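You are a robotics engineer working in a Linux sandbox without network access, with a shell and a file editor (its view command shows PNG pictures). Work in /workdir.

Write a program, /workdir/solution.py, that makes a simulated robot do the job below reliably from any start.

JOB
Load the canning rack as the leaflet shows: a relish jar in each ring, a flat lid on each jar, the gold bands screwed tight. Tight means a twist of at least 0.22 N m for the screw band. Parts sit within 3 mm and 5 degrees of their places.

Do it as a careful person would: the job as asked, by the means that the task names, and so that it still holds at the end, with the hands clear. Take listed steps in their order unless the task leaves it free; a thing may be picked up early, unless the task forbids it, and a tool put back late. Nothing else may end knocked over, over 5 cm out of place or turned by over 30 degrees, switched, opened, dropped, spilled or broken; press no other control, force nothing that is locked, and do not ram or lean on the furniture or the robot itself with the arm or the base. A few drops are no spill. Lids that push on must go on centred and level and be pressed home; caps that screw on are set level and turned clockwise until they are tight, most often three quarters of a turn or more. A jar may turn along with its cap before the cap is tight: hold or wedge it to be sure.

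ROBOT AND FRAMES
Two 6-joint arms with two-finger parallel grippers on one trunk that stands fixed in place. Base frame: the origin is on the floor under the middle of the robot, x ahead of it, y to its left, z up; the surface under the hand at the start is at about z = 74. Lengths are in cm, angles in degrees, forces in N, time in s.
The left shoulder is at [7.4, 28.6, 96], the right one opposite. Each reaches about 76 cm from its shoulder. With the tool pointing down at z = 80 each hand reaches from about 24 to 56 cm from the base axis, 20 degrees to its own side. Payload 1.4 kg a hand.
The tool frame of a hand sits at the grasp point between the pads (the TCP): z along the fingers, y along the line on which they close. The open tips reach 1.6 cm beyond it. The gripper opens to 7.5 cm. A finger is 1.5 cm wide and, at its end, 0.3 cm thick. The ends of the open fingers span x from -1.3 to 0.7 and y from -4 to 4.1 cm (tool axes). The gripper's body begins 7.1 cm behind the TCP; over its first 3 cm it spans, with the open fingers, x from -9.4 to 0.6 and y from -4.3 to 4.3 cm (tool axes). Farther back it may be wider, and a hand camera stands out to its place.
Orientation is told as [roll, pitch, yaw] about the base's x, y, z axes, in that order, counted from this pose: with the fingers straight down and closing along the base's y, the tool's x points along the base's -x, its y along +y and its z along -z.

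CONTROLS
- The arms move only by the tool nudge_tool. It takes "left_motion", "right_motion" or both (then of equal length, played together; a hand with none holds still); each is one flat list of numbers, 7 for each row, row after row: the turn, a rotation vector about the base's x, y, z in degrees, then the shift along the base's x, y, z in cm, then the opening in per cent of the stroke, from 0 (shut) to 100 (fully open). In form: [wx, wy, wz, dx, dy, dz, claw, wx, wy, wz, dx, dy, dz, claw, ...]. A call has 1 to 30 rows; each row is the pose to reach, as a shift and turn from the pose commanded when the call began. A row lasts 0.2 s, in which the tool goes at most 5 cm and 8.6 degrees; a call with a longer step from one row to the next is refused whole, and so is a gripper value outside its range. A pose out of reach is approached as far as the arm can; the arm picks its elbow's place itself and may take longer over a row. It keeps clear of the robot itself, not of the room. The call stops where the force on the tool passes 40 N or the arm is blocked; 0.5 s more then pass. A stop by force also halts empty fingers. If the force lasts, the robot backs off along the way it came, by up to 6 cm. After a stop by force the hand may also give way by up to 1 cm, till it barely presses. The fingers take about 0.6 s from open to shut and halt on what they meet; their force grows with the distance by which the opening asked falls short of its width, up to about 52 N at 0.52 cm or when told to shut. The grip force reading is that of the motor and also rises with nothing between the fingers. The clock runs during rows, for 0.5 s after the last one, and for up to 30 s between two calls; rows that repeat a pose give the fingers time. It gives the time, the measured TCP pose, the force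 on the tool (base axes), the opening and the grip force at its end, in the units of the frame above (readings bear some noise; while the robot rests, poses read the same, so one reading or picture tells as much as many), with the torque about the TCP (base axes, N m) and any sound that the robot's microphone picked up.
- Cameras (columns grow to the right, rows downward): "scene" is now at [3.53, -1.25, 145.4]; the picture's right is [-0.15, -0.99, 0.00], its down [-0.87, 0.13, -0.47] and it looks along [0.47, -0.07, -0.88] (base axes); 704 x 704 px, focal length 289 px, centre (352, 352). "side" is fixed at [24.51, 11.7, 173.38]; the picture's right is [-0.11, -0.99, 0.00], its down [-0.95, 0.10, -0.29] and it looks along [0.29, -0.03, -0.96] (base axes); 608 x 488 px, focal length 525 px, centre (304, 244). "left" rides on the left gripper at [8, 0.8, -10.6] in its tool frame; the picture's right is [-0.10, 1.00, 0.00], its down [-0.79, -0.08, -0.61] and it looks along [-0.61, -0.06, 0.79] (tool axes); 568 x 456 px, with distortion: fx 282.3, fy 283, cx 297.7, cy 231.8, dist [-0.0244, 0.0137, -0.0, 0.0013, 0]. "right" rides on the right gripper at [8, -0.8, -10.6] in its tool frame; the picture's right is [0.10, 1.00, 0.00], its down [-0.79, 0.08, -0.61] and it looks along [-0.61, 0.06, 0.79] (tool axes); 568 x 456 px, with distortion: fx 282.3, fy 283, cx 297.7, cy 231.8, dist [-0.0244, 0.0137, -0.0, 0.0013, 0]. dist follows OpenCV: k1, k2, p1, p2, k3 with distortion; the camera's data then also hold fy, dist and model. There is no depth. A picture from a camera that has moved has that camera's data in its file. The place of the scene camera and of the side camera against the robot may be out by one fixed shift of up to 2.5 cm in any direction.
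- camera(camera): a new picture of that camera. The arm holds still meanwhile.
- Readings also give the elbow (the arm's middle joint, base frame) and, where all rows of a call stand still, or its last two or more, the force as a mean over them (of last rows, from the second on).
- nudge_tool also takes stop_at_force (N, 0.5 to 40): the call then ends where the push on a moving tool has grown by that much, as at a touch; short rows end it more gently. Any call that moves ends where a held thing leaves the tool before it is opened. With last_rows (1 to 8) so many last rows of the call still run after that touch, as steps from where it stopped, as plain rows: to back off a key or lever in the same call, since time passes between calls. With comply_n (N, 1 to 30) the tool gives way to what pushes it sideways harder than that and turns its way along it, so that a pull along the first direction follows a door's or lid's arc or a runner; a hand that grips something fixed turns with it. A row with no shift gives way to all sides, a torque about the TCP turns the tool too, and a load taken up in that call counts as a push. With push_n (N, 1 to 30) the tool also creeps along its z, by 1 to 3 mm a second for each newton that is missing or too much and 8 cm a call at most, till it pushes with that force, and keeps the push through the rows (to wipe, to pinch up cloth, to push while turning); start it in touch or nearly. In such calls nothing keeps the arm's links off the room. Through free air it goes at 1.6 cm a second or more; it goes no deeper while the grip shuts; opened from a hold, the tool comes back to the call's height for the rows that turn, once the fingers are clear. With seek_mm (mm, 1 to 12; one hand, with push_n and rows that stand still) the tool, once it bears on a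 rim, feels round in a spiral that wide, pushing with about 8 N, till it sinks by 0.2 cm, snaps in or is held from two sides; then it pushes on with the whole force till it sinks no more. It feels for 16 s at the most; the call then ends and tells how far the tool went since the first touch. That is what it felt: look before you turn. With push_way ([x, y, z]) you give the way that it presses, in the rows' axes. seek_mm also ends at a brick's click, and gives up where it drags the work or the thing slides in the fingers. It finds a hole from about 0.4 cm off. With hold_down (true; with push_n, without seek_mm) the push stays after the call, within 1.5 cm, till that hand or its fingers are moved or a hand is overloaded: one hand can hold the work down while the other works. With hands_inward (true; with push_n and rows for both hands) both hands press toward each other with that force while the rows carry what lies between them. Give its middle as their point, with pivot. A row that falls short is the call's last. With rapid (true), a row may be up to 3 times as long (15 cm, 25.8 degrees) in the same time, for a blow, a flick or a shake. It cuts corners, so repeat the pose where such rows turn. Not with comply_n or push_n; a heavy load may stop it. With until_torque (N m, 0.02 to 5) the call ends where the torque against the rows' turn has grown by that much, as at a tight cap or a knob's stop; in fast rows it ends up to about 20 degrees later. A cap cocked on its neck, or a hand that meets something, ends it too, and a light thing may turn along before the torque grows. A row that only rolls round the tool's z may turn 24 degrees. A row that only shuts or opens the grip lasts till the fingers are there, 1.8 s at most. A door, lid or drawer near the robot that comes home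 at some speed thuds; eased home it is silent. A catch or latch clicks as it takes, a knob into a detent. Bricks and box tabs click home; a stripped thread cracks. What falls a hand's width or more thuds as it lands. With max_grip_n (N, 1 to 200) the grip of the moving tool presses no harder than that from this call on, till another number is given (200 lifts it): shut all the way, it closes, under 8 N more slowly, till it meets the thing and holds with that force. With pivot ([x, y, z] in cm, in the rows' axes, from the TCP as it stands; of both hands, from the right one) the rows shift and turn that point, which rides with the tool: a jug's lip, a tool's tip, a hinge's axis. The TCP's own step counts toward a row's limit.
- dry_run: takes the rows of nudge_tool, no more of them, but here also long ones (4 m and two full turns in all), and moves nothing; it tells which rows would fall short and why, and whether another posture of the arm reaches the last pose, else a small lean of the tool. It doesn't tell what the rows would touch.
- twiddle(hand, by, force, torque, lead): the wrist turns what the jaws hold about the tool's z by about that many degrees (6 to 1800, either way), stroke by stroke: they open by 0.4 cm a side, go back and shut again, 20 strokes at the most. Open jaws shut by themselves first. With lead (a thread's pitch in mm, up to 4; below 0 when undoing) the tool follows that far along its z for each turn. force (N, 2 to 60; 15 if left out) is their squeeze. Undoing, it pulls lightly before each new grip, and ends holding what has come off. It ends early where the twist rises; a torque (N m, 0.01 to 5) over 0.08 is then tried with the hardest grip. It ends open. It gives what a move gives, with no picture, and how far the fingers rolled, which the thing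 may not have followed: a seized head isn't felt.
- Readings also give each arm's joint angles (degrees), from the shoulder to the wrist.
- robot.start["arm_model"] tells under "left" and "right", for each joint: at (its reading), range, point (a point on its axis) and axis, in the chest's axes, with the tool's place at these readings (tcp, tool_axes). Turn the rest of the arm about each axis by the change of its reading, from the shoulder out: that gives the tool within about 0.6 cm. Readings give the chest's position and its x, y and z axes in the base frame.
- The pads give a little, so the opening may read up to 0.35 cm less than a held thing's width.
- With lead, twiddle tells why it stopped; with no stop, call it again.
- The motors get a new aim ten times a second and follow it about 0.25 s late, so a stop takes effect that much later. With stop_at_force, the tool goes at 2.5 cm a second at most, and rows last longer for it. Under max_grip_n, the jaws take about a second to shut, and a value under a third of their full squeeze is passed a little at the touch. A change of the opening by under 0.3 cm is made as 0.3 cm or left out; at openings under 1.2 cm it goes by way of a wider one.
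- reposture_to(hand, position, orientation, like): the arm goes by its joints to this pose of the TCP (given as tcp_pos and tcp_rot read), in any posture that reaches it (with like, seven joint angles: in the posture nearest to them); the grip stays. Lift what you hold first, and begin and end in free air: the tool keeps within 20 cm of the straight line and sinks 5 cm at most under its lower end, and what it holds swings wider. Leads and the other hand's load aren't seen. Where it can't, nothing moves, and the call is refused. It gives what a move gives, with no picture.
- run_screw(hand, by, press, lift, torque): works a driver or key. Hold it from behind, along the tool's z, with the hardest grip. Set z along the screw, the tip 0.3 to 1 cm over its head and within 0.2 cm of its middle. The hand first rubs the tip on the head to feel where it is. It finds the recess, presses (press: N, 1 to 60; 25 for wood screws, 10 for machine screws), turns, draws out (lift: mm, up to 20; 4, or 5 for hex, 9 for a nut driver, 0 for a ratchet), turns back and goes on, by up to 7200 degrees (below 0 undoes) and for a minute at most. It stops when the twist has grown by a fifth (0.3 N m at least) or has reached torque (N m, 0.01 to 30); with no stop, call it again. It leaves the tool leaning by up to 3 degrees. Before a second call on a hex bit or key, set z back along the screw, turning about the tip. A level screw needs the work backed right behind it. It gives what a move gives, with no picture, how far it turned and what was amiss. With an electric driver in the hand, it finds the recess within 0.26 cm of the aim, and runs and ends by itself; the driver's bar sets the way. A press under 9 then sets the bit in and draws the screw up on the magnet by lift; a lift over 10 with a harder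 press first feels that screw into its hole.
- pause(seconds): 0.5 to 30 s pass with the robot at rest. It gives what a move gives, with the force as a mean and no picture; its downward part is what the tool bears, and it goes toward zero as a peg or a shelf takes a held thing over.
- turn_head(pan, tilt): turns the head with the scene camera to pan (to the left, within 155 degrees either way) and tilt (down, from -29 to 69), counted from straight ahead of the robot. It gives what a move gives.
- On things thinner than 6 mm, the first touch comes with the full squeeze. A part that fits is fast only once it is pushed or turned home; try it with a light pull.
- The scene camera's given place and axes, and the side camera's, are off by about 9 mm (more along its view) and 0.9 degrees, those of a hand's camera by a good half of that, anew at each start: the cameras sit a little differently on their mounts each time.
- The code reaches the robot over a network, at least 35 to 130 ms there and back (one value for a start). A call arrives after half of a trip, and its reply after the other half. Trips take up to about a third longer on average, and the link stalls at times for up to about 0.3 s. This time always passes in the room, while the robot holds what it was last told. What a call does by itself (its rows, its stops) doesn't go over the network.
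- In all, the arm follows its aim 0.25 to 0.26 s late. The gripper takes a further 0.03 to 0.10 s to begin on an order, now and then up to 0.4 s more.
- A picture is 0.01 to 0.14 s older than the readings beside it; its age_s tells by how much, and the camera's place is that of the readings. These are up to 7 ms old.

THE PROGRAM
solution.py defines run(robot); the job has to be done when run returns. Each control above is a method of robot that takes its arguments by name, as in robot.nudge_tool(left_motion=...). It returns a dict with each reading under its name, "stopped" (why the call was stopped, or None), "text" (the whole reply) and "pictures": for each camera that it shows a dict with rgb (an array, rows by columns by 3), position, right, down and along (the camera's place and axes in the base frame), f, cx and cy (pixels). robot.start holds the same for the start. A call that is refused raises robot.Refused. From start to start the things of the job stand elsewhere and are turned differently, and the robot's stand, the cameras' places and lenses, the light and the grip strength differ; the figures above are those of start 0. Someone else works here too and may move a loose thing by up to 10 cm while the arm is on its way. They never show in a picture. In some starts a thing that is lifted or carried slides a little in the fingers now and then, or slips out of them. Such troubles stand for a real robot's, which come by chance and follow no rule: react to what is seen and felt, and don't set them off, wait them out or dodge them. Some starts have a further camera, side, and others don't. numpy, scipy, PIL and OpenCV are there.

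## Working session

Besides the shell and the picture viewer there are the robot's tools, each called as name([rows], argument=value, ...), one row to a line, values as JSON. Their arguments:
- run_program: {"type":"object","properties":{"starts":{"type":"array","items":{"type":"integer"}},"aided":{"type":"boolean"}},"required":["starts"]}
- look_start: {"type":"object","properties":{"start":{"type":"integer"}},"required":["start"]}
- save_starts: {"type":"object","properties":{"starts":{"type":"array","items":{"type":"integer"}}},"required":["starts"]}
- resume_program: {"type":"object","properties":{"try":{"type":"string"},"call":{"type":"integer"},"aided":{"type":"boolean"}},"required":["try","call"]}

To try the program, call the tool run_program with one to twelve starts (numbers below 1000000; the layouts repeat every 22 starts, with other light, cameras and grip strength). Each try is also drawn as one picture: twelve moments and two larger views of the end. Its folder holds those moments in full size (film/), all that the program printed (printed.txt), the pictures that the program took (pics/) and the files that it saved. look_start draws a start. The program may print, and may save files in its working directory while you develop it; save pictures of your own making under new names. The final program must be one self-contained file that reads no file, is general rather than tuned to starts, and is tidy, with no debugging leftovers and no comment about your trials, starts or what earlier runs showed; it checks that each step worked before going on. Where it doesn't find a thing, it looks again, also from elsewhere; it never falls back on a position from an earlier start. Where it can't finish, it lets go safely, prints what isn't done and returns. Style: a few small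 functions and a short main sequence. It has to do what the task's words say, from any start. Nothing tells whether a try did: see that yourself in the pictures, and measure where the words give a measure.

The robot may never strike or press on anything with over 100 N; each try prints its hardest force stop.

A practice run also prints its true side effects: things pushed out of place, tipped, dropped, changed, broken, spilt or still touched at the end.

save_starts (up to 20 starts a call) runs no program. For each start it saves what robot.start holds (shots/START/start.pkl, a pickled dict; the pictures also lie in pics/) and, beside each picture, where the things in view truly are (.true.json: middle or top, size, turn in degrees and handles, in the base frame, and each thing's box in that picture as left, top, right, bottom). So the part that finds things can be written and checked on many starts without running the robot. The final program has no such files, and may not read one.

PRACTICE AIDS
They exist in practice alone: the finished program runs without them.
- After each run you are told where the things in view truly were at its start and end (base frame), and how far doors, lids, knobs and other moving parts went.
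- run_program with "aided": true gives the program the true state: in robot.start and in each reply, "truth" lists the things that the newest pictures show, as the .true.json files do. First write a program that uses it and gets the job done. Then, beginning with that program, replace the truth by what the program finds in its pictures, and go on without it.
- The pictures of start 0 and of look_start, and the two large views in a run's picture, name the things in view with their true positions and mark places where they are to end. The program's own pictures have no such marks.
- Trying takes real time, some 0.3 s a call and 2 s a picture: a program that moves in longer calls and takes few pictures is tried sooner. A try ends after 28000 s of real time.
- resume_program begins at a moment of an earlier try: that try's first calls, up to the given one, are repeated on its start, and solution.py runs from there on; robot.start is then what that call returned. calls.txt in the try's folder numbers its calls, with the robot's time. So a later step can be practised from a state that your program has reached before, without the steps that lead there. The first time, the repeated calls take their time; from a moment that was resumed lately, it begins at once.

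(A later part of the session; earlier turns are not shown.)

```bash
cd /workdir; cat src/a_core.py src/b_vision.py src/c_rack.py
```

```text
import collections
import contextlib
import copy
import functools
import itertools

import cv2
import numpy as np
from scipy.ndimage import distance_transform_edt, map_coordinates
from scipy.optimize import least_squares
from scipy.spatial import cKDTree
from scipy.spatial.transform import Rotation, Slerp

TABLE = 74.0
PLATE, PEG = TABLE + 0.8, TABLE + 2.2
DOT_PITCH = 1.4
JAR_WEIGHT = 2.5
TIGHT = 0.4
RING = np.array([4.78, 4.78, 0])
KINDS = ("jar", "lid", "band")
SIZE = {"rack": (11, 0), "jar": (2.95, 7.8), "lid": (2.55, 0.3), "band": (2.9, 1.4)}
CELLS = np.moveaxis(np.mgrid[0:110, -75:90, TABLE:TABLE + 1][..., 0], 0, -1)
LEDGE = np.array([17.5, 86.2])
PARK = np.array([25.0, 34, 101])
STIFFNESS = np.array([80, 80, 80, 10, 10, 10])
FRICTION = np.array([0.12, 0.32, 0.1, 0.2, 0.2, 0.22])
LIMITS = np.array([155, 78, 76, 110])
UP = np.array([0.0, 0.0, 1.0])
DOWN = np.diag([-1.0, 1.0, -1.0])
SIDE = {"left": 1, "right": -1}
MOUNT = {"left": ([8.0, 0.79, -10.68], [-28.46, -31.38, 91.76]),
         "right": ([8.0, -0.79, -10.68], [-30.58, -27.72, 81.09])}
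APEX = np.array([0.55, 3.9, 1.55])
FINGERTIP = np.array([0.7, 0, 1.6])
ERROR_SCALE = np.array([1.5, 2.5, 2.5, 2.5, 2.5, 2.5, 3, 3, 3, 0.8, 0.8, 0.6, 0.6, 0.6, 0.6, 0.6, 0.6])


def rot(vector):
    return Rotation.from_rotvec(vector, degrees=True).as_matrix()


def rotvec(matrix):
    return Rotation.from_matrix(matrix).as_rotvec(degrees=True)


def spin(angle):
    return rot(np.multiply.outer(angle, UP))


def aim(heading, pitch):
    """Tool axes with the jaws closing level and the fingers leaning by pitch toward heading."""
    return spin(heading) @ rot([0, -pitch, 0]) @ DOWN


def heading_of(axes):
    return np.degrees(np.arctan2(-axes[0, 1], axes[1, 1]))


def wrap(angle, period=360):
    return (angle + period / 2) % period - period / 2


def span(a, b):
    """Level distance."""
    return np.linalg.norm((a - b)[..., :2], axis=-1)


def forward(side, joints, error=np.zeros(17)):
    """Tool poses for rows of joint angles; error holds joint offsets, sag, base lean and base shift."""
    a = np.atleast_2d(joints)
    lean = np.radians(np.cumsum(a[:, 1:4], axis=1) - [0, 13.76, 0])
    levers = np.cumsum((np.sin(lean) * [0.46, 0.44, 0.42])[:, ::-1], axis=1)[:, ::-1]
    a = a + error[:6] + np.pad((levers - [0.7, 0.5, 0.1]) * error[6:9], ((0, 0), (1, 2)))
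    axes = rot([error[9], error[10], 0])
    point = np.array([6, 30 * side, 96]) + error[11:14]
    x, y, z = np.eye(3)
    links = ((z, 0, [2, 0, 0]), (y, 0, [0, 0, 26.4]), (y, 90, [24.5, 0, 6]), (y, 90, [0, 0, -7.4]),
             (x, 0, [0, 0, 0]), (z, 0, [-4.4, 0, -16.63]))
    for angle, (axis, zero, link) in zip(a.T, links):
        axes = axes @ rot(np.outer(angle - zero, axis))
        point = point + axes @ link
    return point, axes @ DOWN


def inverse(side, point, axes):
    """Joint angles for tool poses, and how far (cm) the arm is from being fully stretched."""
    wrist = point + axes @ [-4.4, 0, -16.63] - [6, 30 * side, 96]
    swing = np.degrees(np.arctan2(wrist[..., 1], wrist[..., 0]))
    lean, tip, roll = Rotation.from_matrix(spin(-swing) @ axes @ DOWN).as_euler("YXZ").T
    x = np.hypot(wrist[..., 0], wrist[..., 1]) - 2 + 7.4 * np.sin(lean)
    z = wrist[..., 2] + 7.4 * np.cos(lean)
    bend = np.arccos(np.clip((x * x + z * z - 26.4 ** 2 - 25.224 ** 2) / (2 * 26.4 * 25.224), -1, 1))
    shoulder = np.degrees(np.arctan2(x, z) - np.arctan2(25.224 * np.sin(bend), 26.4 + 25.224 * np.cos(bend)))
    elbow = np.degrees(bend) + 13.76
    joints = [swing, shoulder, elbow, np.degrees(lean) + 180 - shoulder - elbow, np.degrees(tip), np.degrees(roll)]
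    return np.stack(joints, axis=-1), 51.624 - np.hypot(x, z)


class View:
    """A picture and the pose of its camera."""

    def __init__(self, picture):
        self.rgb = picture["rgb"].astype(np.float32)
        self.point = np.array(picture["position"], float)
        self.axes = Rotation.from_matrix(np.array([picture[k] for k in ("right", "down", "along")]).T).as_matrix()
        self.lens = np.array([[picture["f"], 0, picture["cx"]], [0, picture.get("fy", picture["f"]), picture["cy"]],
                              [0, 0, 1.0]])
        self.dist = np.array(picture.get("dist", np.zeros(5)), float)

    def logs(self):
        return np.log(cv2.GaussianBlur(self.rgb, (0, 0), 0.7) + 8).transpose(2, 0, 1)

    def marks(self):
        return colour_marks(self.logs)

    def edges(self):
        return edge_marks(self.logs)

    def project(self, points):
        local = (points - self.point) @ self.axes
        xy = local[..., :2] / np.maximum(local[..., 2:], np.linalg.norm(local, axis=-1, keepdims=True) / 8)
        r2 = np.minimum((xy ** 2).sum(-1, keepdims=True), 4)
        k1, k2, _, p2, _ = self.dist
        xy = xy * (1 + k1 * r2 + k2 * r2 ** 2 + 2 * p2 * xy[..., :1]) + r2 * [p2, 0]
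        return xy * np.diag(self.lens)[:2] + self.lens[:2, 2]

    def shows(self, points):
        pixels = self.project(points)
        return ((pixels > 0) & (pixels < self.rgb.shape[1::-1])).all(-1)

    def rays(self, pixels):
        xy = cv2.undistortPoints(np.reshape(pixels, (-1, 1, 2)).astype(float), self.lens, self.dist)[:, 0]
        return np.c_[xy, np.ones(len(xy))] @ self.axes.T

    def on_level(self, pixels, z):
        rays = self.rays(pixels)
        return self.point + rays * (z - self.point[2]) / np.minimum(rays[:, 2:], -1e-3)

    def sample(self, image, points):
        return lookup(image, self.project(points))


def lookup(image, pixels):
    """Image values at rows of pixels; NaN outside the picture."""
    uv = np.clip(pixels, -9, 9999).astype(np.float32).reshape(-1, pixels.shape[-2], 2)
    values = cv2.remap(image, uv[..., 0], uv[..., 1], cv2.INTER_LINEAR, borderValue=(np.nan,) * 4)
    return values.reshape(pixels.shape[:-1] + image.shape[2:])


def circle(count):
    angle = np.linspace(0, 2 * np.pi, count, endpoint=False)
    return np.c_[np.cos(angle), np.sin(angle), np.zeros(count)]


# ---------------------------------------------------------------- finding the parts

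# Stretches of each outline: where, radius, height, and whether the kind's colour lies inside (1) or outside (-1).
OUTLINES = {
    "jar": [("far", 2.16, 6.6, 1), ("sides", 2.61, (1.5, 5), 1), ("near", 2.6, 0.75, 0.4), ("far", 2.48, 7.8, 0),
            ("near", 2.16, 6.62, 0), ("near", 2.25, 7.77, 0), ("sides", 2.95, (0.5, 5.5), 0), ("near", 2.92, 0.2, 0)],
    "body": [("sides", 2.6, (0.8, 5.5), 1), ("near", 2.57, 0.77, 0.4), ("sides", 2.94, (0.5, 3), 0),
             ("sides", 2.95, (3, 5.6), 0), ("near", 2.2, 6.6, 0), ("near", 2.96, 5.64, 0), ("near", 2.92, 0.12, 0)],
    "lid": [("far", 2.56, 0.3, 1), ("near", 2.56, 0.2, 1), ("far", 2.09, 0.33, 0), ("far", 1.95, 0.14, 0)],
    "band": [("far", 2.83, 1.38, 1), ("near", 2.93, 0, 1), ("near", 2.1, 1.38, -1), ("far", 2.07, 1.38, 0),
             ("near", 2.88, 1.35, 0), ("sides", 2.08, 1.38, 0)],
    "closed": [("sides", 2.6, (0.8, 5.5), 1), ("near", 2.57, 0.77, 0.4), ("sides", 2.94, (0.5, 3), 0),
               ("sides", 2.95, (3, 5.6), 0), ("near", 2.96, 5.64, 0), ("near", 2.92, 0.12, 0), ("near", 2.9, 6.7, 0),
               ("near", 2.84, 8.08, 0), ("sides", 2.88, (6.8, 8), 0)],
    "rack": [("far", 10.95, 0, 1), ("near", 10.95, 0, 1)]}
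COLOUR = {"jar": 0, "body": 0, "closed": 0, "band": 1, "lid": 2, "rack": 3}
LEAST = {"jar": 0.38, "band": 0.33, "lid": 0.55, "rack": 0.42}
SHOWN = {"jar": 0.3, "band": 0.62, "lid": 0.5}
SHARP = {"jar": 0.25, "body": 0.25, "closed": 0.25, "band": 0.35, "lid": 0.35}


def colour_marks(logs):
    """Per pixel, how much it looks like relish, like gold, like bright metal and like any bare metal."""
    red, green, blue = logs
    bright = np.percentile(red, 90)
    lit = (red > bright - 0.7) & (red < 5.54)
    tint = green - 0.61 * red - 0.39 * blue
    tint -= np.median(tint[lit])
    warmth = red - blue - min(np.percentile((red - blue)[lit], 3), 0.25)
    gold = np.clip(tint / 0.22, 0, 1) * np.clip((red - green - 0.12) / 0.12, 0, 1)
    relish = np.clip(abs(tint) / 0.15, 0, 1) * np.clip(1 - 2 * gold * (warmth > 1), 0, 1)
    shine = cv2.morphologyEx(blue, cv2.MORPH_CLOSE, np.ones((5, 5))) - bright
    pale = np.clip((0.36 - warmth) / 0.2, 0, 1) * np.clip((shine + 0.9) / 0.35, 0, 1)
    grey = np.clip((0.45 - warmth) / 0.2, 0, 1) * np.clip((shine + 1.5) / 0.35, 0, 1)
    return np.dstack([relish, gold, pale, grey]).astype(np.float32)


def edge_marks(logs):
    """Per pixel, how much an edge stands out from its surroundings, with twice the angle of its normal."""
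    tones = np.dstack([logs[1], 1.5 * (logs[0] - logs[2])])
    slopes = (cv2.Sobel(tones, -1, 1, 0) + 1j * cv2.Sobel(tones, -1, 0, 1)) / 8
    size = np.linalg.norm(slopes, axis=2) + 1e-6
    edges = (slopes ** 2).sum(2) / size / (0.4 * size + cv2.GaussianBlur(size, (0, 0), 2.5) + 0.012)
    return np.dstack([edges.real, edges.imag]).astype(np.float32)


def astride(view, stretch, centres, reach):
    """Pixels just inside and just outside one stretch of an outline, stood at each centre."""
    part, radius, height, _ = stretch
    step, toward = np.linspace(-1, 1, 20), view.point - centres
    tangent = np.arccos(np.minimum(radius / span(view.point, centres), 0.9))[:, None]
    angle = {"near": 1.4 * step, "far": np.pi + 1.55 * step, "sides": tangent * np.sign(step)}[part]
    angle = np.arctan2(toward[:, 1:2], toward[:, :1]) + angle
    outward = np.stack([np.cos(angle), np.sin(angle), 0 * angle], axis=-1)
    points = centres[:, None] + outward * radius + UP * np.interp(abs(step), [0, 1], np.broadcast_to(height, 2))[:, None]
    normal = np.cross(UP if part == "sides" else np.cross(UP, outward), points - view.point)
    normal *= np.sign((normal * outward).sum(-1, keepdims=True)) / np.linalg.norm(normal, axis=-1, keepdims=True)
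    return view.project(points - reach * normal), view.project(points + reach * normal)


def presence(view, kind, centres):
    """How fully the colour of a kind fills its outline and stops there."""
    colour, total = np.ascontiguousarray(view.marks[..., COLOUR[kind]]), 0
    for stretch in OUTLINES[kind]:
        if stretch[3]:
            inner, outer = astride(view, stretch, centres, np.sign(stretch[3]) * (0.9 if kind == "rack" else 0.45))
            fill = lookup(colour, inner) - (1.7 if kind in ("lid", "rack") else 1) * lookup(colour, outer)
            total += abs(stretch[3]) * np.nan_to_num(fill).mean(1)
    return total / sum(abs(stretch[3]) for stretch in OUTLINES[kind])


def match(view, kind, centres, blur=0):
    """How well the edges of the picture run along the outline of a kind."""
    edges, total = cv2.GaussianBlur(view.edges, (0, 0), blur) if blur else view.edges, 0
    for stretch in OUTLINES[kind]:
        inner, outer = astride(view, stretch, centres, 0.01)
        normal = (outer - inner) @ [1, 1j]
        total += np.nan_to_num((lookup(edges, inner / 2 + outer / 2) @ [1, -1j] * (normal / abs(normal)) ** 2).real).mean(1)
    return total / len(OUTLINES[kind])


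def grid(centre, radius, step, axes=np.eye(3)):
    offsets = np.mgrid[-radius:radius + 1e-6:step, -radius:radius + 1e-6:step, 0:1].reshape(3, -1).T
    return centre + offsets[np.linalg.norm(offsets, axis=1) < radius + 1e-6] @ axes


def likeness(view, kind, centres):
    """A forgiving score for a kind standing at each centre."""
    return match(view, kind, centres, 1.3) + 0.5 * presence(view, kind, centres)


def polish(view, kind, best, guess, spread):
    """Climbs from best to where the outline matches most sharply, without straying far from guess."""
    ray = (best - view.point) / np.linalg.norm(best - view.point)
    across = np.cross(ray, UP) / np.linalg.norm(ray[:2])
    steps = np.mgrid[-2:3, -2:3, -2:3].reshape(3, -1).T @ [3 * ray, across, np.cross(ray, across)]
    for step, blur in ((0.08, 1), (0.05, 0.7), (0.03, 0), (0.02, 0)):
        centres = best + steps * step
        scores = match(view, kind, centres, blur) - 0.01 * (((centres - guess) / spread) ** 2).sum(1)
        weights = np.exp((scores - scores.max()) / 0.005)
        best = weights @ centres / weights.sum()
    return best, scores.max()


def fit(view, kind, guess, radius, doubt=0.3):
    """The foot of a part within radius of guess, whose height is in doubt by so much, and how clearly it shows."""
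    centres, found = grid(guess, radius, 0.15), []
    scores = likeness(view, kind, centres)
    for _ in range(4):
        best = centres[np.argmax(scores)]
        scores[span(centres, best) < 0.35] = -1
        found.append(polish(view, kind, best, guess, [radius, radius, doubt]))
    return max(found, key=lambda pair: pair[1])


def fit_lid(view, guess):
    """The same for a loose lid. It may lie on its peg or on the table, which shows only from close by."""
    high, low = (fit(view, "lid", view.on_level(view.project(guess), z)[0], 0.8, 0.03) for z in (PEG, TABLE))
    return low if low[1] > high[1] + np.interp(np.linalg.norm(guess - view.point), [30, 45], [0, 0.2]) else high


def fit_fallen(view, near):
    """How clearly a jar shows lying on the table about near, with its foot, the heading of its mouth and its tilt."""
    point, axes, found = view.point, view.axes, []
    for heading, tilt in itertools.product(range(0, 360, 5), (75, 90)):
        frame = spin(heading) @ rot([0, tilt, 0])
        view.point, view.axes = point @ frame, frame.T @ axes
        feet = grid(near + UP * (abs(frame[2]) @ [2.95, 0, 3.9]), 4, 0.4) @ frame - UP * 3.9
        best = feet[np.argmax(likeness(view, "body", feet))]
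        foot, _ = polish(view, "body", best, best, 0.7)
        found.append((likeness(view, "body", foot[None])[0], frame @ foot, heading, tilt))
    view.point, view.axes = point, axes
    return max(found, key=lambda fallen: fallen[0])


def uncovered(view, mouth):
    """Whether the relish shows in the mouth of a jar."""
    return np.nanmean(view.sample(view.marks, grid(mouth, 1.7, 0.2))[:, 0]) > 0.25


def blank(view, foot, radius, height):
    """Takes the pixels of an upright cylinder out of the view's marks."""
    outline = view.project(foot + np.vstack([circle(16) * radius + UP * z for z in (0, height)]))
    for marks in (view.marks, view.edges):
        cv2.fillConvexPoly(marks, cv2.convexHull(outline.astype(np.int32)), 0)


def spot(view, kind, centres, count):
    """Up to count places where a kind shows, clearest first; each is then blanked."""
    found, centres, judge = [], centres[view.shows(centres)], likeness if kind == "lid" else presence
    while len(found) < count and len(centres):
        scores = np.concatenate([judge(view, kind, some) for some in np.array_split(centres, len(centres) // 4000 + 1)])
        if scores.max() < LEAST[kind]:
            break
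        best = centres[np.argmax(scores)]
        foot, score = (best, 1) if kind == "rack" else fit_lid(view, best) if kind == "lid" else fit(view, kind, best, 0.8, 0.03)
        if score > 0.18:
            found.append(foot)
        blank(view, best, SIZE[kind][0], min(SIZE[kind][1], 6))
        centres = centres[(scores > LEAST[kind] / 2) & (span(centres, best) > 4.5)]
    return found


def read_table(view, centre):
    """Cells of the table that show wood, paper, and paper that stands up; the rack at centre tells what white is."""
    red, _, blue = np.log(cv2.GaussianBlur(view.rgb, (0, 0), 1) + 8).transpose(2, 0, 1)
    warmth = view.sample(red - blue, CELLS) - np.percentile(view.sample(red - blue, grid(centre, 9, 0.5)), 30)
    away = span(CELLS, centre)
    brown = warmth > 0.78 * np.nanpercentile(warmth[abs(away - 15) < 2], 70)
    white = (warmth < 0.23) & (view.sample(red, CELLS) > np.percentile(red, 90) - 0.8)
    white &= (away > 13) & (CELLS[..., 0] > LEDGE[0] + 4)
    wood, paper, standing = np.zeros((3, *away.shape), np.uint8)
    for mask, least in ((brown, 100), (white, 300)):
        solid = cv2.morphologyEx(mask.astype(np.uint8), cv2.MORPH_OPEN, np.ones((3, 3)))
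        for contour in cv2.findContours(solid, cv2.RETR_EXTERNAL, cv2.CHAIN_APPROX_NONE)[0]:
            if cv2.contourArea(contour) > least:
                upright = mask is white and CELLS[contour[:, 0, 1], 0, 0].max() > 85
                cv2.fillPoly(standing if upright else paper if mask is white else wood, [contour], 1)
                if upright:
                    cv2.fillConvexPoly(standing, cv2.convexHull(contour), 1)
    return wood > 0, paper + standing > 0, standing > 0


# ---------------------------------------------------------------- the rack and the fingers as landmarks

def largest_blob(mask):
    _, labels, stats, _ = cv2.connectedComponentsWithStats(mask.astype(np.uint8))
    return np.nonzero(labels == 1 + np.argmax(stats[1:, 4]))


def finger_apexes(red):
    """Pixels of the two open fingertips, dark against a bright background."""
    red = cv2.GaussianBlur(red, (0, 0), 0.7)
    apexes = []
    for left, lean in ((170, 0.35), (320, -0.45)):
        area = red[150:300, left:left + 120]
        level = 0.65 * np.percentile(area[-30:], 20) + 0.35 * np.median(area[:50])
        v, u = largest_blob(cv2.morphologyEx((area < level).astype(np.uint8), cv2.MORPH_OPEN, np.ones((3, 3))))
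        top = np.argmin(v - lean * u)
        u, v = u[top] + left, v[top] + 150
        zoom = cv2.resize(red[v - 8:v + 9, u - 8:u + 9], None, fx=8, fy=8, interpolation=cv2.INTER_CUBIC)
        b, a = largest_blob(zoom < np.percentile(zoom, [8, 60]).mean())
        end = b - lean * a < (b - lean * a).min() + 16
        apexes.append([u - 8.5 + (a[end].mean() + 0.5) / 8, v - 8.5 + (b[end].mean() + 0.5) / 8])
    return np.array(apexes)


def dark_dots(view):
    grey = cv2.GaussianBlur(view.rgb.mean(2), (0, 0), 0.6)
    paper = cv2.morphologyEx(grey, cv2.MORPH_CLOSE, cv2.getStructuringElement(cv2.MORPH_ELLIPSE, (17, 17)))
    _, _, stats, centres = cv2.connectedComponentsWithStats((grey < 0.55 * paper).astype(np.uint8))
    width, height, area = stats[:, 2:].T
    round_ = (area > 0.45 * width * height) & (np.maximum(width, height) < 2.8 * np.minimum(width, height))
    return centres[(area >= 4) & (area < 260) & round_]


def index_dots(flat):
    """Whole lattice indices of the plate's dots, grown outward from a regular patch."""
    gaps, near = cKDTree(flat).query(flat, 5)
    pitch = np.median(gaps[:, 1:3])
    steps = (flat[near[:, 1:]] - flat[:, None]) @ [1, 1j]
    regular = abs(abs(steps) / pitch - 1) < 0.15
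    turn = np.angle((steps[regular] ** 4).sum()) / 4
    seeds = flat[regular.all(1)]
    if not len(seeds) or not 0.7 < pitch / DOT_PITCH < 1.4:
        return None
    seed = seeds[np.argmin(np.linalg.norm(seeds - seeds.mean(0), axis=1))]
    index = (flat - seed) @ spin(np.degrees(turn))[:2, :2] / pitch
    for radius, slack in ((2.3, 0.25), (3.5, 0.25), (5, 0.2), (7, 0.2), (10, 0.15), (20, 0.13), (20, 0.13)):
        whole = np.round(index)
        keep = (np.linalg.norm(index - whole, axis=1) < slack) & (np.linalg.norm(whole, axis=1) < radius)
        warp = cv2.findHomography(flat[keep], whole[keep])[0] if keep.sum() > 5 else None
        if warp is None:
            return None
        index = cv2.perspectiveTransform(flat[None], warp)[0]
    return whole, keep, seed, np.degrees(turn)


def fit_camera(view, points, pixels):
    point, axes = view.point, view.axes

    def misses(change):
        view.point, view.axes = point + change[:3], rot(change[3:]) @ axes
        return (view.project(points) - pixels).ravel()

    return np.median(abs(misses(least_squares(misses, np.zeros(6), loss="soft_l1", f_scale=0.5).x)))


def sight_rack(view, centre, yaw):
    """The camera's pose in the frame of the rack, from the dots and the rim of its plate, or None."""
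    pixels = dark_dots(view)
    flat = view.on_level(pixels, PLATE)[:, :2]
    near = np.linalg.norm(flat - centre[:2], axis=1) < 16
    lattice = index_dots(flat[near]) if near.sum() > 25 else None
    if lattice is None or lattice[1].sum() < 25:
        return None
    whole, keep, seed, turn = lattice
    frame = spin(yaw + wrap(turn - yaw, 90))
    dots = np.c_[whole[keep] * DOT_PITCH, np.zeros(keep.sum())] @ spin(turn).T @ frame
    local = copy.copy(view)
    local.point, local.axes = (view.point - [*seed, PLATE]) @ frame, frame.T @ view.axes
    fit_camera(local, dots, pixels[near][keep])
    red, blue = view.rgb[..., 0], view.rgb[..., 2]
    warmth = np.where(red > 60, (red - blue) / (red + blue + 20), np.nan)
    middles = (np.mgrid[-7:8, -7:8, 0:1].reshape(3, -1).T + np.round(dots.mean(0) / DOT_PITCH)) * DOT_PITCH
    inner, outer = (local.sample(warmth, middles[:, None] + circle(90) * radius) for radius in (10.5, 11.3))
    stray = (np.linalg.norm(dots - middles[:, None], axis=2) > 11).sum(1)
    foreseen = np.interp(span(middles, local.point + local.axes @ view.axes.T @ (centre - view.point)), [0.7, 1.3], [3, 0])
    middle = middles[np.argmax(np.nansum(np.clip(outer - inner, -0.2, 0.2), axis=1) - 0.2 * stray + foreseen)]
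    local.point = local.point - middle
    inside = np.linalg.norm(dots - middle, axis=1) < 10
    if inside.sum() < 20 or fit_camera(local, (dots - middle)[inside], pixels[near][keep][inside]) > 0.6:
        return None
    return local.point, local.axes


def handle_marks(view, centre, yaw):
    """How clearly a picture shows the bars of the handles toward yaw and opposite it, grey against the wood."""
    warmth = np.log(view.rgb[..., 0] + 8) - np.log(view.rgb[..., 2] + 8)
    bars = centre + np.array([[(x, y, 4.3) for y in np.linspace(-2, 2, 12)] for x in (11.25, -11.25)]) @ spin(yaw).T
    across = np.cross(spin(yaw)[:, 1], bars - view.point)
    across /= np.linalg.norm(across, axis=-1, keepdims=True)
    bar, *sides = (view.sample(warmth, bars + across * shift) for shift in (0, 0.45, -0.45))
    return np.nansum(np.clip(np.minimum(*sides) - bar, 0, 1))
```

```bash
cd /workdir; cat src/d_arm.py src/e_bench.py
```

```text
# ---------------------------------------------------------------- the arms

class Trouble(Exception):
    """A step did not go as planned."""


def chain(corners, gap):
    """Points at most gap apart along a polyline."""
    corners = np.array(corners, float)
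    return np.vstack([np.linspace(a, b, int(np.linalg.norm(b - a) / gap) + 1, endpoint=False)
                      for a, b in zip(corners, corners[1:])] + [corners[-1:]])


@functools.lru_cache
def hand_balls(claw):
    """Balls (x, y, z, radius) in the tool's frame that outline the hand."""
    x, z = chain([(0.7, -6.6), (0.65, 1.5), (-0.4, 1.5), (-1.5, 0), (-3, -2), (-4.3, -3.3), (-8.6, -5), (-8.6, -6.6)], 1).T
    inner = np.full_like(x, claw * 0.0375)
    fingers = [np.c_[x, side * y, z, 0 * x] for side in (1, -1) for y in (inner, inner + np.interp(z, [-6, 1.5], [2, 0.3]))]
    body = chain([(x, y, -7.8, 0.7) for x, y in ((-0.1, 3.6), (-8.7, 3.6), (-8.7, -3.6), (-0.1, -3.6), (-0.1, 3.6))], 1.5)
    wrist = chain([(-4.4, 0, -10.5, 3), (-4.4, 0, -16.6, 4), (-4.4, 0, -24, 4)], 3)
    return np.vstack([*fingers, body, wrist, chain([(-1.5, 0, -12.2, 0.9), (7, 0, -11.8, 0.9)], 1.5), [(8.8, 0, -11.7, 1.9)]])


class Arm:
    """One arm, addressed in true poses: its readings are corrected by a model fitted to its camera's views."""

    def __init__(self, robot, name):
        self.robot, self.name, self.side = robot, name, SIDE[name]
        self.shoulder = np.array([6.0, 30 * self.side, 96])
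        self.error, self.mount = np.zeros(17), np.array(MOUNT[name][0])
        self.claw, self.load, self.sightings = 100, None, []
        self.take(robot.start)
        self.begin()

    def begin(self):
        """Starts afresh from where the hand is."""
        self.sent, self.aimed, self.goal = self.read, self.read, self.pose
        self.trim, self.drag, self.press = np.zeros(6), np.zeros(6), 0

    def take(self, reply):
        axes = Rotation.from_euler("xyz", reply[self.name + "_tcp_rot"], degrees=True).as_matrix() @ DOWN
        self.read = np.array(reply[self.name + "_tcp_pos"]), axes
        self.width = reply[self.name + "_grip_width"]
        self.twist = reply[self.name + "_moment"][2]
        self.reply = reply

    @property
    def pose(self):
        return self.to_true(*self.read)

    def bearing(self, point):
        return np.degrees(np.arctan2(point[..., 1] - self.shoulder[1], point[..., 0] - self.shoulder[0]))

    def to_true(self, point, axes):
        joints, _ = inverse(self.side, point, axes)
        (plain,), (plain_axes,) = forward(self.side, joints)
        (true,), (true_axes,) = forward(self.side, joints, self.error)
        return true + point - plain, true_axes @ plain_axes.T @ axes

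    def to_read(self, point, axes):
        read, read_axes = point, axes
        for _ in range(4):
            true, true_axes = self.to_true(read, read_axes)
            read, read_axes = read + point - true, axes @ true_axes.T @ read_axes
        return read, read_axes

    def levers(self, joints):
        """How many metres the tool rises for each radian of each joint."""
        points, _ = forward(self.side, joints + np.vstack([np.zeros(6), np.eye(6) * 0.01]))
        return (points[1:, 2] - points[0, 2]) / 100 / np.radians(0.01)

    def give(self):
        """How many cm the hand yields to one newton from below."""
        return 100 * (self.levers(inverse(self.side, *self.read)[0]) ** 2 / STIFFNESS).sum()

    def lead(self, point, axes):
        """The pose to command so that the soft, rubbing joints get to this read pose and press down as asked."""
        joints, before = inverse(self.side, point, axes)[0], inverse(self.side, *self.aimed)[0]
        self.aimed, self.drag = (point, axes), np.clip(self.drag + (joints - before) / 0.08, -1, 1)
        bend = FRICTION * self.drag - np.degrees(self.press * self.levers(joints) / STIFFNESS)
        (plain, bent), (plain_axes, bent_axes) = forward(self.side, [joints, joints + bend])
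        return point + bent - plain, bent_axes @ plain_axes.T @ axes

    def look(self):
        view = View(self.robot.camera(camera=self.name)["pictures"][self.name])
        axes = view.axes @ rot(MOUNT[self.name][1]).T
        view.read = view.point - axes @ MOUNT[self.name][0], axes
        return self.locate(view)

    def locate(self, view):
        view.tool = point, axes = self.to_true(*view.read)
        view.point = point + axes @ self.mount
        view.axes = axes @ rot(self.error[14:]) @ rot(MOUNT[self.name][1])
        return view

    def find_mount(self, views):
        """Places the camera on the hand from where the open fingertips appear."""
        view = self.locate(views[0])
        rays = view.rays(finger_apexes(np.max([v.rgb[..., 0] for v in views], axis=0))) @ view.tool[1]
        rays /= np.linalg.norm(rays[:, ::2], axis=1, keepdims=True)
        self.mount = APEX * [1, 0, 1] - rays.mean(0) * 2 * APEX[1] / (rays[1, 1] - rays[0, 1])

    def send(self, poses, **options):
        """Plays read poses as rows."""
        for first in range(0, len(poses), 30):
            point, axes = self.sent
            rows = [[*rotvec(a @ axes.T), *(p - point), self.claw] for p, a in poses[first:first + 30]]
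            self.take(self.robot.nudge_tool(**{self.name + "_motion": np.ravel(rows).tolist()}, **options))
            self.sent = poses[first + len(rows) - 1]
            short = "out of reach" in self.reply["text"] and np.linalg.norm(self.read[0] - self.sent[0]) > 2.5
            if self.reply["stopped"] or short:
                self.begin()
                raise Trouble(f"the {self.name} arm stopped: {self.reply['stopped'] or 'out of reach'}")

    def follow(self, path, speed=10, rest=1, press=0):
        """An eased move through true poses at about speed cm/s."""
        self.goal, self.press = path[-1], press - (JAR_WEIGHT if self.load and self.load[0] == "jar" else 0)
        path = [self.aimed] + [(p + self.trim[:3], rot(self.trim[3:]) @ a) for p, a in itertools.starmap(self.to_read, path)]
        points, turns = np.array([p for p, _ in path]), Rotation.from_matrix([a for _, a in path])
        times = [np.linalg.norm(np.diff(points, axis=0), axis=1) / speed, (turns[1:] * turns[:-1].inv()).magnitude() / 0.68,
                 abs(np.diff(inverse(self.side, points, turns.as_matrix())[0][:, :4], axis=0)).max(1) / 50]
        times = np.r_[0, np.cumsum(np.max(times, axis=0) + 1e-4)]
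        steps = np.minimum(np.arange(1, 400) / 3, 1)
        count = np.searchsorted([np.minimum(steps[:n], steps[:n][::-1]).sum() for n in range(400)], times[-1] / 0.2)
        shares = np.cumsum(np.minimum(steps[:count], steps[:count][::-1]))
        moments = np.r_[shares / shares[-1], [1] * rest] * times[-1]
        rows = np.array([np.interp(moments, times, column) for column in points.T]).T
        turns = Slerp(times, turns)(moments).as_matrix()
        outward = (rows - self.shoulder) / np.linalg.norm(rows - self.shoulder, axis=1, keepdims=True)
        rows += outward * np.minimum(inverse(self.side, rows, turns)[1] - 0.25, 0)[:, None]
        self.send([self.lead(*pose) for pose in zip(rows, turns)])

    def move(self, point, axes=None, **options):
        self.follow([(point, self.goal[1] if axes is None else axes)], **options)

    def rise(self, height, **options):
        self.move(self.goal[0] + UP * height, **options)

    def relax(self):
        """Stops pushing toward a goal that the hand has not reached."""
        self.aimed, self.trim = self.sent, np.zeros(6)
        self.move(*self.pose)

    def hop(self):
        """Goes up in one step, which also frees a hand that has come too near the robot's ledge."""
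        self.send([(self.sent[0] + UP * 4, self.sent[1])] * 3)
        self.aimed, self.goal = self.sent, self.pose

    def jaws(self, claw, force=200):
        self.claw = claw
        self.send([self.sent] * (2 if claw else 5), max_grip_n=force)

    def settle(self, within=0.12, most=2.5):
        """Takes out what friction and load leave between the goal and the readings."""
        target, target_axes = self.to_read(*self.goal)
        for _ in range(3):
            miss = np.r_[target - self.read[0], rotvec(target_axes @ self.read[1].T)]
            if np.linalg.norm(miss[:3] * [1, 1, 0.6]) < within and np.linalg.norm(miss[3:]) < 10 * within:
                break
            step = 0.7 * miss
            self.trim += step
            if np.linalg.norm(self.trim[:3]) > most:
                raise Trouble(f"something holds the {self.name} hand back")
            self.send([self.lead(self.aimed[0] + step[:3], rot(step[3:]) @ self.aimed[1])] * 2)

    def reaches(self, points, axes, claw=100):
        """How many cm the arm has to spare at these poses, also from the robot's body and the other, parked, hand."""
        joints, _ = inverse(self.side, points, axes)
        plain, plain_axes = forward(self.side, joints)
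        true, true_axes = forward(self.side, joints, self.error)
        points, axes, balls = points + plain - true, plain_axes @ true_axes.transpose(0, 2, 1) @ axes, hand_balls(claw)
        joints, slack = inverse(self.side, points, axes)
        centres = points[:, None] + balls[:, :3] @ axes.transpose(0, 2, 1)
        body = np.minimum((centres[..., ::2] - LEDGE).max(2), span(centres, self.shoulder) - 8.5) - balls[:, 3]
        other = span(points - 10 * axes[..., 2], PARK * [1, -self.side, 1]) - 17
        return np.min([slack - 0.3, (LIMITS - abs(joints[:, 2:])).min(1) / 4, 2 * body.min(1), other], axis=0)


def calibrate(arms, centre):
    """Fits the errors of the arms to their sightings of the rack; returns its centre, its turn and each misfit."""
    def misfits(values):
        rows = []
        for arm, error in zip(arms, values[3:].reshape(-1, 17) * ERROR_SCALE):
            reads, read_axes, places, frames = map(np.array, zip(*arm.sightings))
            points, axes = forward(arm.side, inverse(arm.side, reads, read_axes)[0], error)
            racks = axes @ rot(error[14:]) @ rot(MOUNT[arm.name][1]) @ frames.transpose(0, 2, 1)
            middles = points + axes @ arm.mount - np.einsum("nij,nj->ni", racks, places)
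            turns = rotvec(spin(-values[2]) @ racks)
            rows.append(np.c_[(middles - [*values[:2], PLATE]) / 0.08, turns / 0.2])
        return np.vstack(rows)

    _, axes, _, frame = arms[0].sightings[0]
    start = np.r_[centre[:2], heading_of(axes @ rot(MOUNT[arms[0].name][1]) @ frame.T), np.zeros(17 * len(arms))]
    values = least_squares(lambda v: np.r_[misfits(v).ravel(), v[3:]], start, loss="soft_l1", f_scale=2).x
    for arm, error in zip(arms, values[3:].reshape(-1, 17) * ERROR_SCALE):
        arm.error = error
        arm.goal = arm.to_true(*arm.aimed)
    return np.array([*values[:2], PLATE]), values[2], np.linalg.norm(misfits(values), axis=1)


# ---------------------------------------------------------------- what stands where

def depth_in_hull(points):
    """For each cell of the table, how far it lies inside the hull of the points; below zero outside."""
    hull = np.zeros(CELLS.shape[:2], np.uint8)
    cv2.fillConvexPoly(hull, cv2.convexHull(np.round(points - CELLS[0, 0])[:, 1::-1].astype(np.int32)), 1)
    return distance_transform_edt(hull) - distance_transform_edt(hull == 0)


class Bench:
    """The rack, how far each ring has got (0 empty to 4 tight), the loose parts and the room for the hands."""

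    def __init__(self, view, centre, yaw=0.0):
        self.centre, self.yaw, self.home = centre, yaw, (centre, yaw)
        self.held, self.focus, self.slides = [0, 0, 0, 0], None, 0
        self.loose = {kind: [] for kind in KINDS}
        self.pegs, self.ghosts, self.failures, self.seen = [], [], [], list(centre + circle(12) * 9)
        self.wood, self.paper, self.standing = read_table(view, centre)
        self.map_room()

    def ring(self, index):
        return self.centre + spin(self.yaw + 90 * index) @ RING

    def handle(self, end):
        return self.centre + spin(self.yaw + end) @ [11.25, 0, 0]

    def moved(self, centre, yaw):
        other = copy.copy(self)
        other.centre, other.yaw = centre, yaw
        return other

    def about(self):
        return sum(self.loose.values(), self.pegs)

    def wanted(self, kind):
        return sum(stage <= KINDS.index(kind) for stage in self.held)

    def sight(self, view):
        """Takes the rack's pose from a hand's picture, if that shows enough of the plate."""
        seen = sight_rack(view, self.centre, self.yaw)
        if seen:
            frame = view.axes @ seen[1].T
            self.centre, self.yaw = view.point - frame @ seen[0], heading_of(frame)
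        return seen

    def map_room(self):
        """For each cell, how much table seems to lie round it, how much surely does, and the room above it."""
        seen, wood, robot = self.seen + self.about(), list(CELLS[self.wood]), [(x, y, 0) for x in (0, 32) for y in (42, -42)]
        self.table = np.minimum(depth_in_hull(seen + wood), distance_transform_edt(~self.paper) - 20 * self.paper)
        self.firm = np.minimum(self.table, depth_in_hull(seen) + 8)
        self.room = np.minimum(np.maximum(depth_in_hull(wood + robot) - 1.2, 5.3 + depth_in_hull(seen + robot)),
                               distance_transform_edt(~self.standing))

    def posts(self, skip=None):
        """Upright cylinders (x, y, radius, top) around all that stands about, but for the part at skip."""
        parts = [(*foot[:2], SIZE[kind][0], foot[2] + SIZE[kind][1]) for kind in KINDS for foot in self.loose[kind]]
        parts += [(*self.ring(i)[:2], 2.95, PLATE + 7.7 + 0.15 * stage) for i, stage in enumerate(self.held) if stage]
        parts = [part for part in parts if skip is None or np.hypot(*(skip[:2] - part[:2])) > 2]
        handles = [self.handle(end) + spin(self.yaw) @ (0, y, 0) for end in (0, 180) for y in (-1.8, -0.6, 0.6, 1.8)]
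        return np.array(parts + [(*self.centre[:2], 11, PLATE + 0.2)]
                        + [(*self.ring(i)[:2], 3.5, PLATE + 2.9) for i in range(4)]
                        + [(*point[:2], 0.7, PLATE + 4.5) for point in handles]
                        + [(*peg[:2], *size) for peg in self.pegs + self.loose["lid"] if peg[2] > PEG - 1
                           for size in ((5, TABLE + 1.3), (1.5, PEG))])

    def gaps(self, points, axes, balls, skip=None):
        """For each pose and ball: its distance beside and above each post, and its distance to the room's bounds."""
        centres = points[:, None] + balls[:, :3] @ np.swapaxes(axes, -1, -2)
        x, y, radius, top = self.posts(skip).T
        beside = np.hypot(centres[..., :1] - x, centres[..., 1:2] - y) - radius
        room = map_coordinates(self.room, np.moveaxis(centres - CELLS[0, 0], -1, 0)[:2], order=1)
        return beside, centres[..., 2:] - top, np.minimum(room, np.where(balls[:, 3], centres[..., 2] - TABLE, 9))

    def clearance(self, points, axes, claw, skip=None):
        """How far the hand stays from everything at each pose."""
        balls = hand_balls(claw)
        beside, above, room = self.gaps(points, axes, balls, skip)
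        gap = np.where((beside > 0) & (above > 0), np.hypot(beside, above), np.maximum(beside, above)).min(-1)
        return (np.minimum(gap, room) - balls[:, 3]).min(1)

    def nearest_free(self, arm, point, axes):
        """The place nearest to point, on its level, that the hand can take with these axes."""
        points = grid(point, 36, 1.5)
        points = points[arm.reaches(points, np.broadcast_to(axes, (len(points), 3, 3))) > 1.5]
        for place in points[np.argsort(np.linalg.norm(points - point, axis=1))]:
            if self.clearance(place[None], axes, 100)[0] > 2.2:
                return place
        raise Trouble("no room for the hand")


def travel(arm, bench, point, axes, **options):
    """Takes the hand to a pose: up, across no higher than needed to clear everything, and down."""
    start, start_axes = arm.goal
    headings = [arm.bearing(p) + wrap(heading_of(a @ DOWN) - arm.bearing(p)) for p, a in (arm.goal, (point, axes))]
    shares = np.linspace(0, 1, int(max(np.linalg.norm(point - start) / 1.5, abs(headings[1] - headings[0]) / 8)) + 2)
    leans = Rotation.from_matrix([spin(-headings[0]) @ start_axes, spin(-headings[1]) @ axes])
    turns = spin(np.interp(shares, [0, 1], headings)) @ Slerp([0, 1], leans)(shares).as_matrix()
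    points = start + np.outer(shares, point - start)
    radii = span(points, arm.shoulder)
    points += (points - arm.shoulder) * [1, 1, 0] * np.maximum(min(radii[0], radii[-1], 24) / radii - 1, 0)[:, None]
    balls = hand_balls(arm.claw or 80)
    if arm.load:
        kind, foot, plan = arm.load
        balls = np.vstack([balls, np.c_[foot + circle(12) * SIZE[kind][0] @ aim(0, plan.pitch), np.zeros(12)]])
    beside, above, _ = bench.gaps(points, turns, balls)
    ledge = (points[:, None] + balls[:, :3] @ turns.transpose(0, 2, 1))[..., ::2] - LEDGE
    beside, above = np.dstack([beside, ledge[..., 0]]), np.dstack([above, ledge[..., 1]])
    margins = balls[:, 3:] + (1.5 if arm.load and arm.load[0] == "jar" else 2.5)
    lifts = np.where(beside < margins, margins + 0.7 - above, 0).max((1, 2))
    apart = np.maximum(abs(np.subtract.outer(*[np.arange(len(shares))] * 2)) - 1, 0)
    points[:, 2] = np.maximum(points[:, 2], np.where(lifts > 0, points[:, 2] + lifts - 1.5 * apart, 0).max(1))
    arm.trim = np.zeros(6)
    arm.follow([*zip(points, turns), (point, axes)], **{"speed": 10 if arm.load else 18, **options})
```

```bash
cd /workdir; python3 - <<'E'
s=open('src/a_core.py').read()
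if not s.startswith('"""'):
    s='''"""Loads the canning rack: a jar into each ring, a lid on each jar, then the bands, tightened with both hands.

Lengths are in cm, angles in degrees, forces in N and twists in N m. The foot of a part is the middle of its underside.
"""
'''+s
    open('src/a_core.py','w').write(s)
E
cat src/*.py > solution.py; python3 -c "import solution"; rm -rf dev/src052; cp -r src dev/src052; head -8 solution.py
```

```text
"""Loads the canning rack: a jar into each ring, a lid on each jar, then the bands, tightened with both hands.

Lengths are in cm, angles in degrees, forces in N and twists in N m. The foot of a part is the middle of its underside.
"""
import collections
import contextlib
import copy
import functools
```

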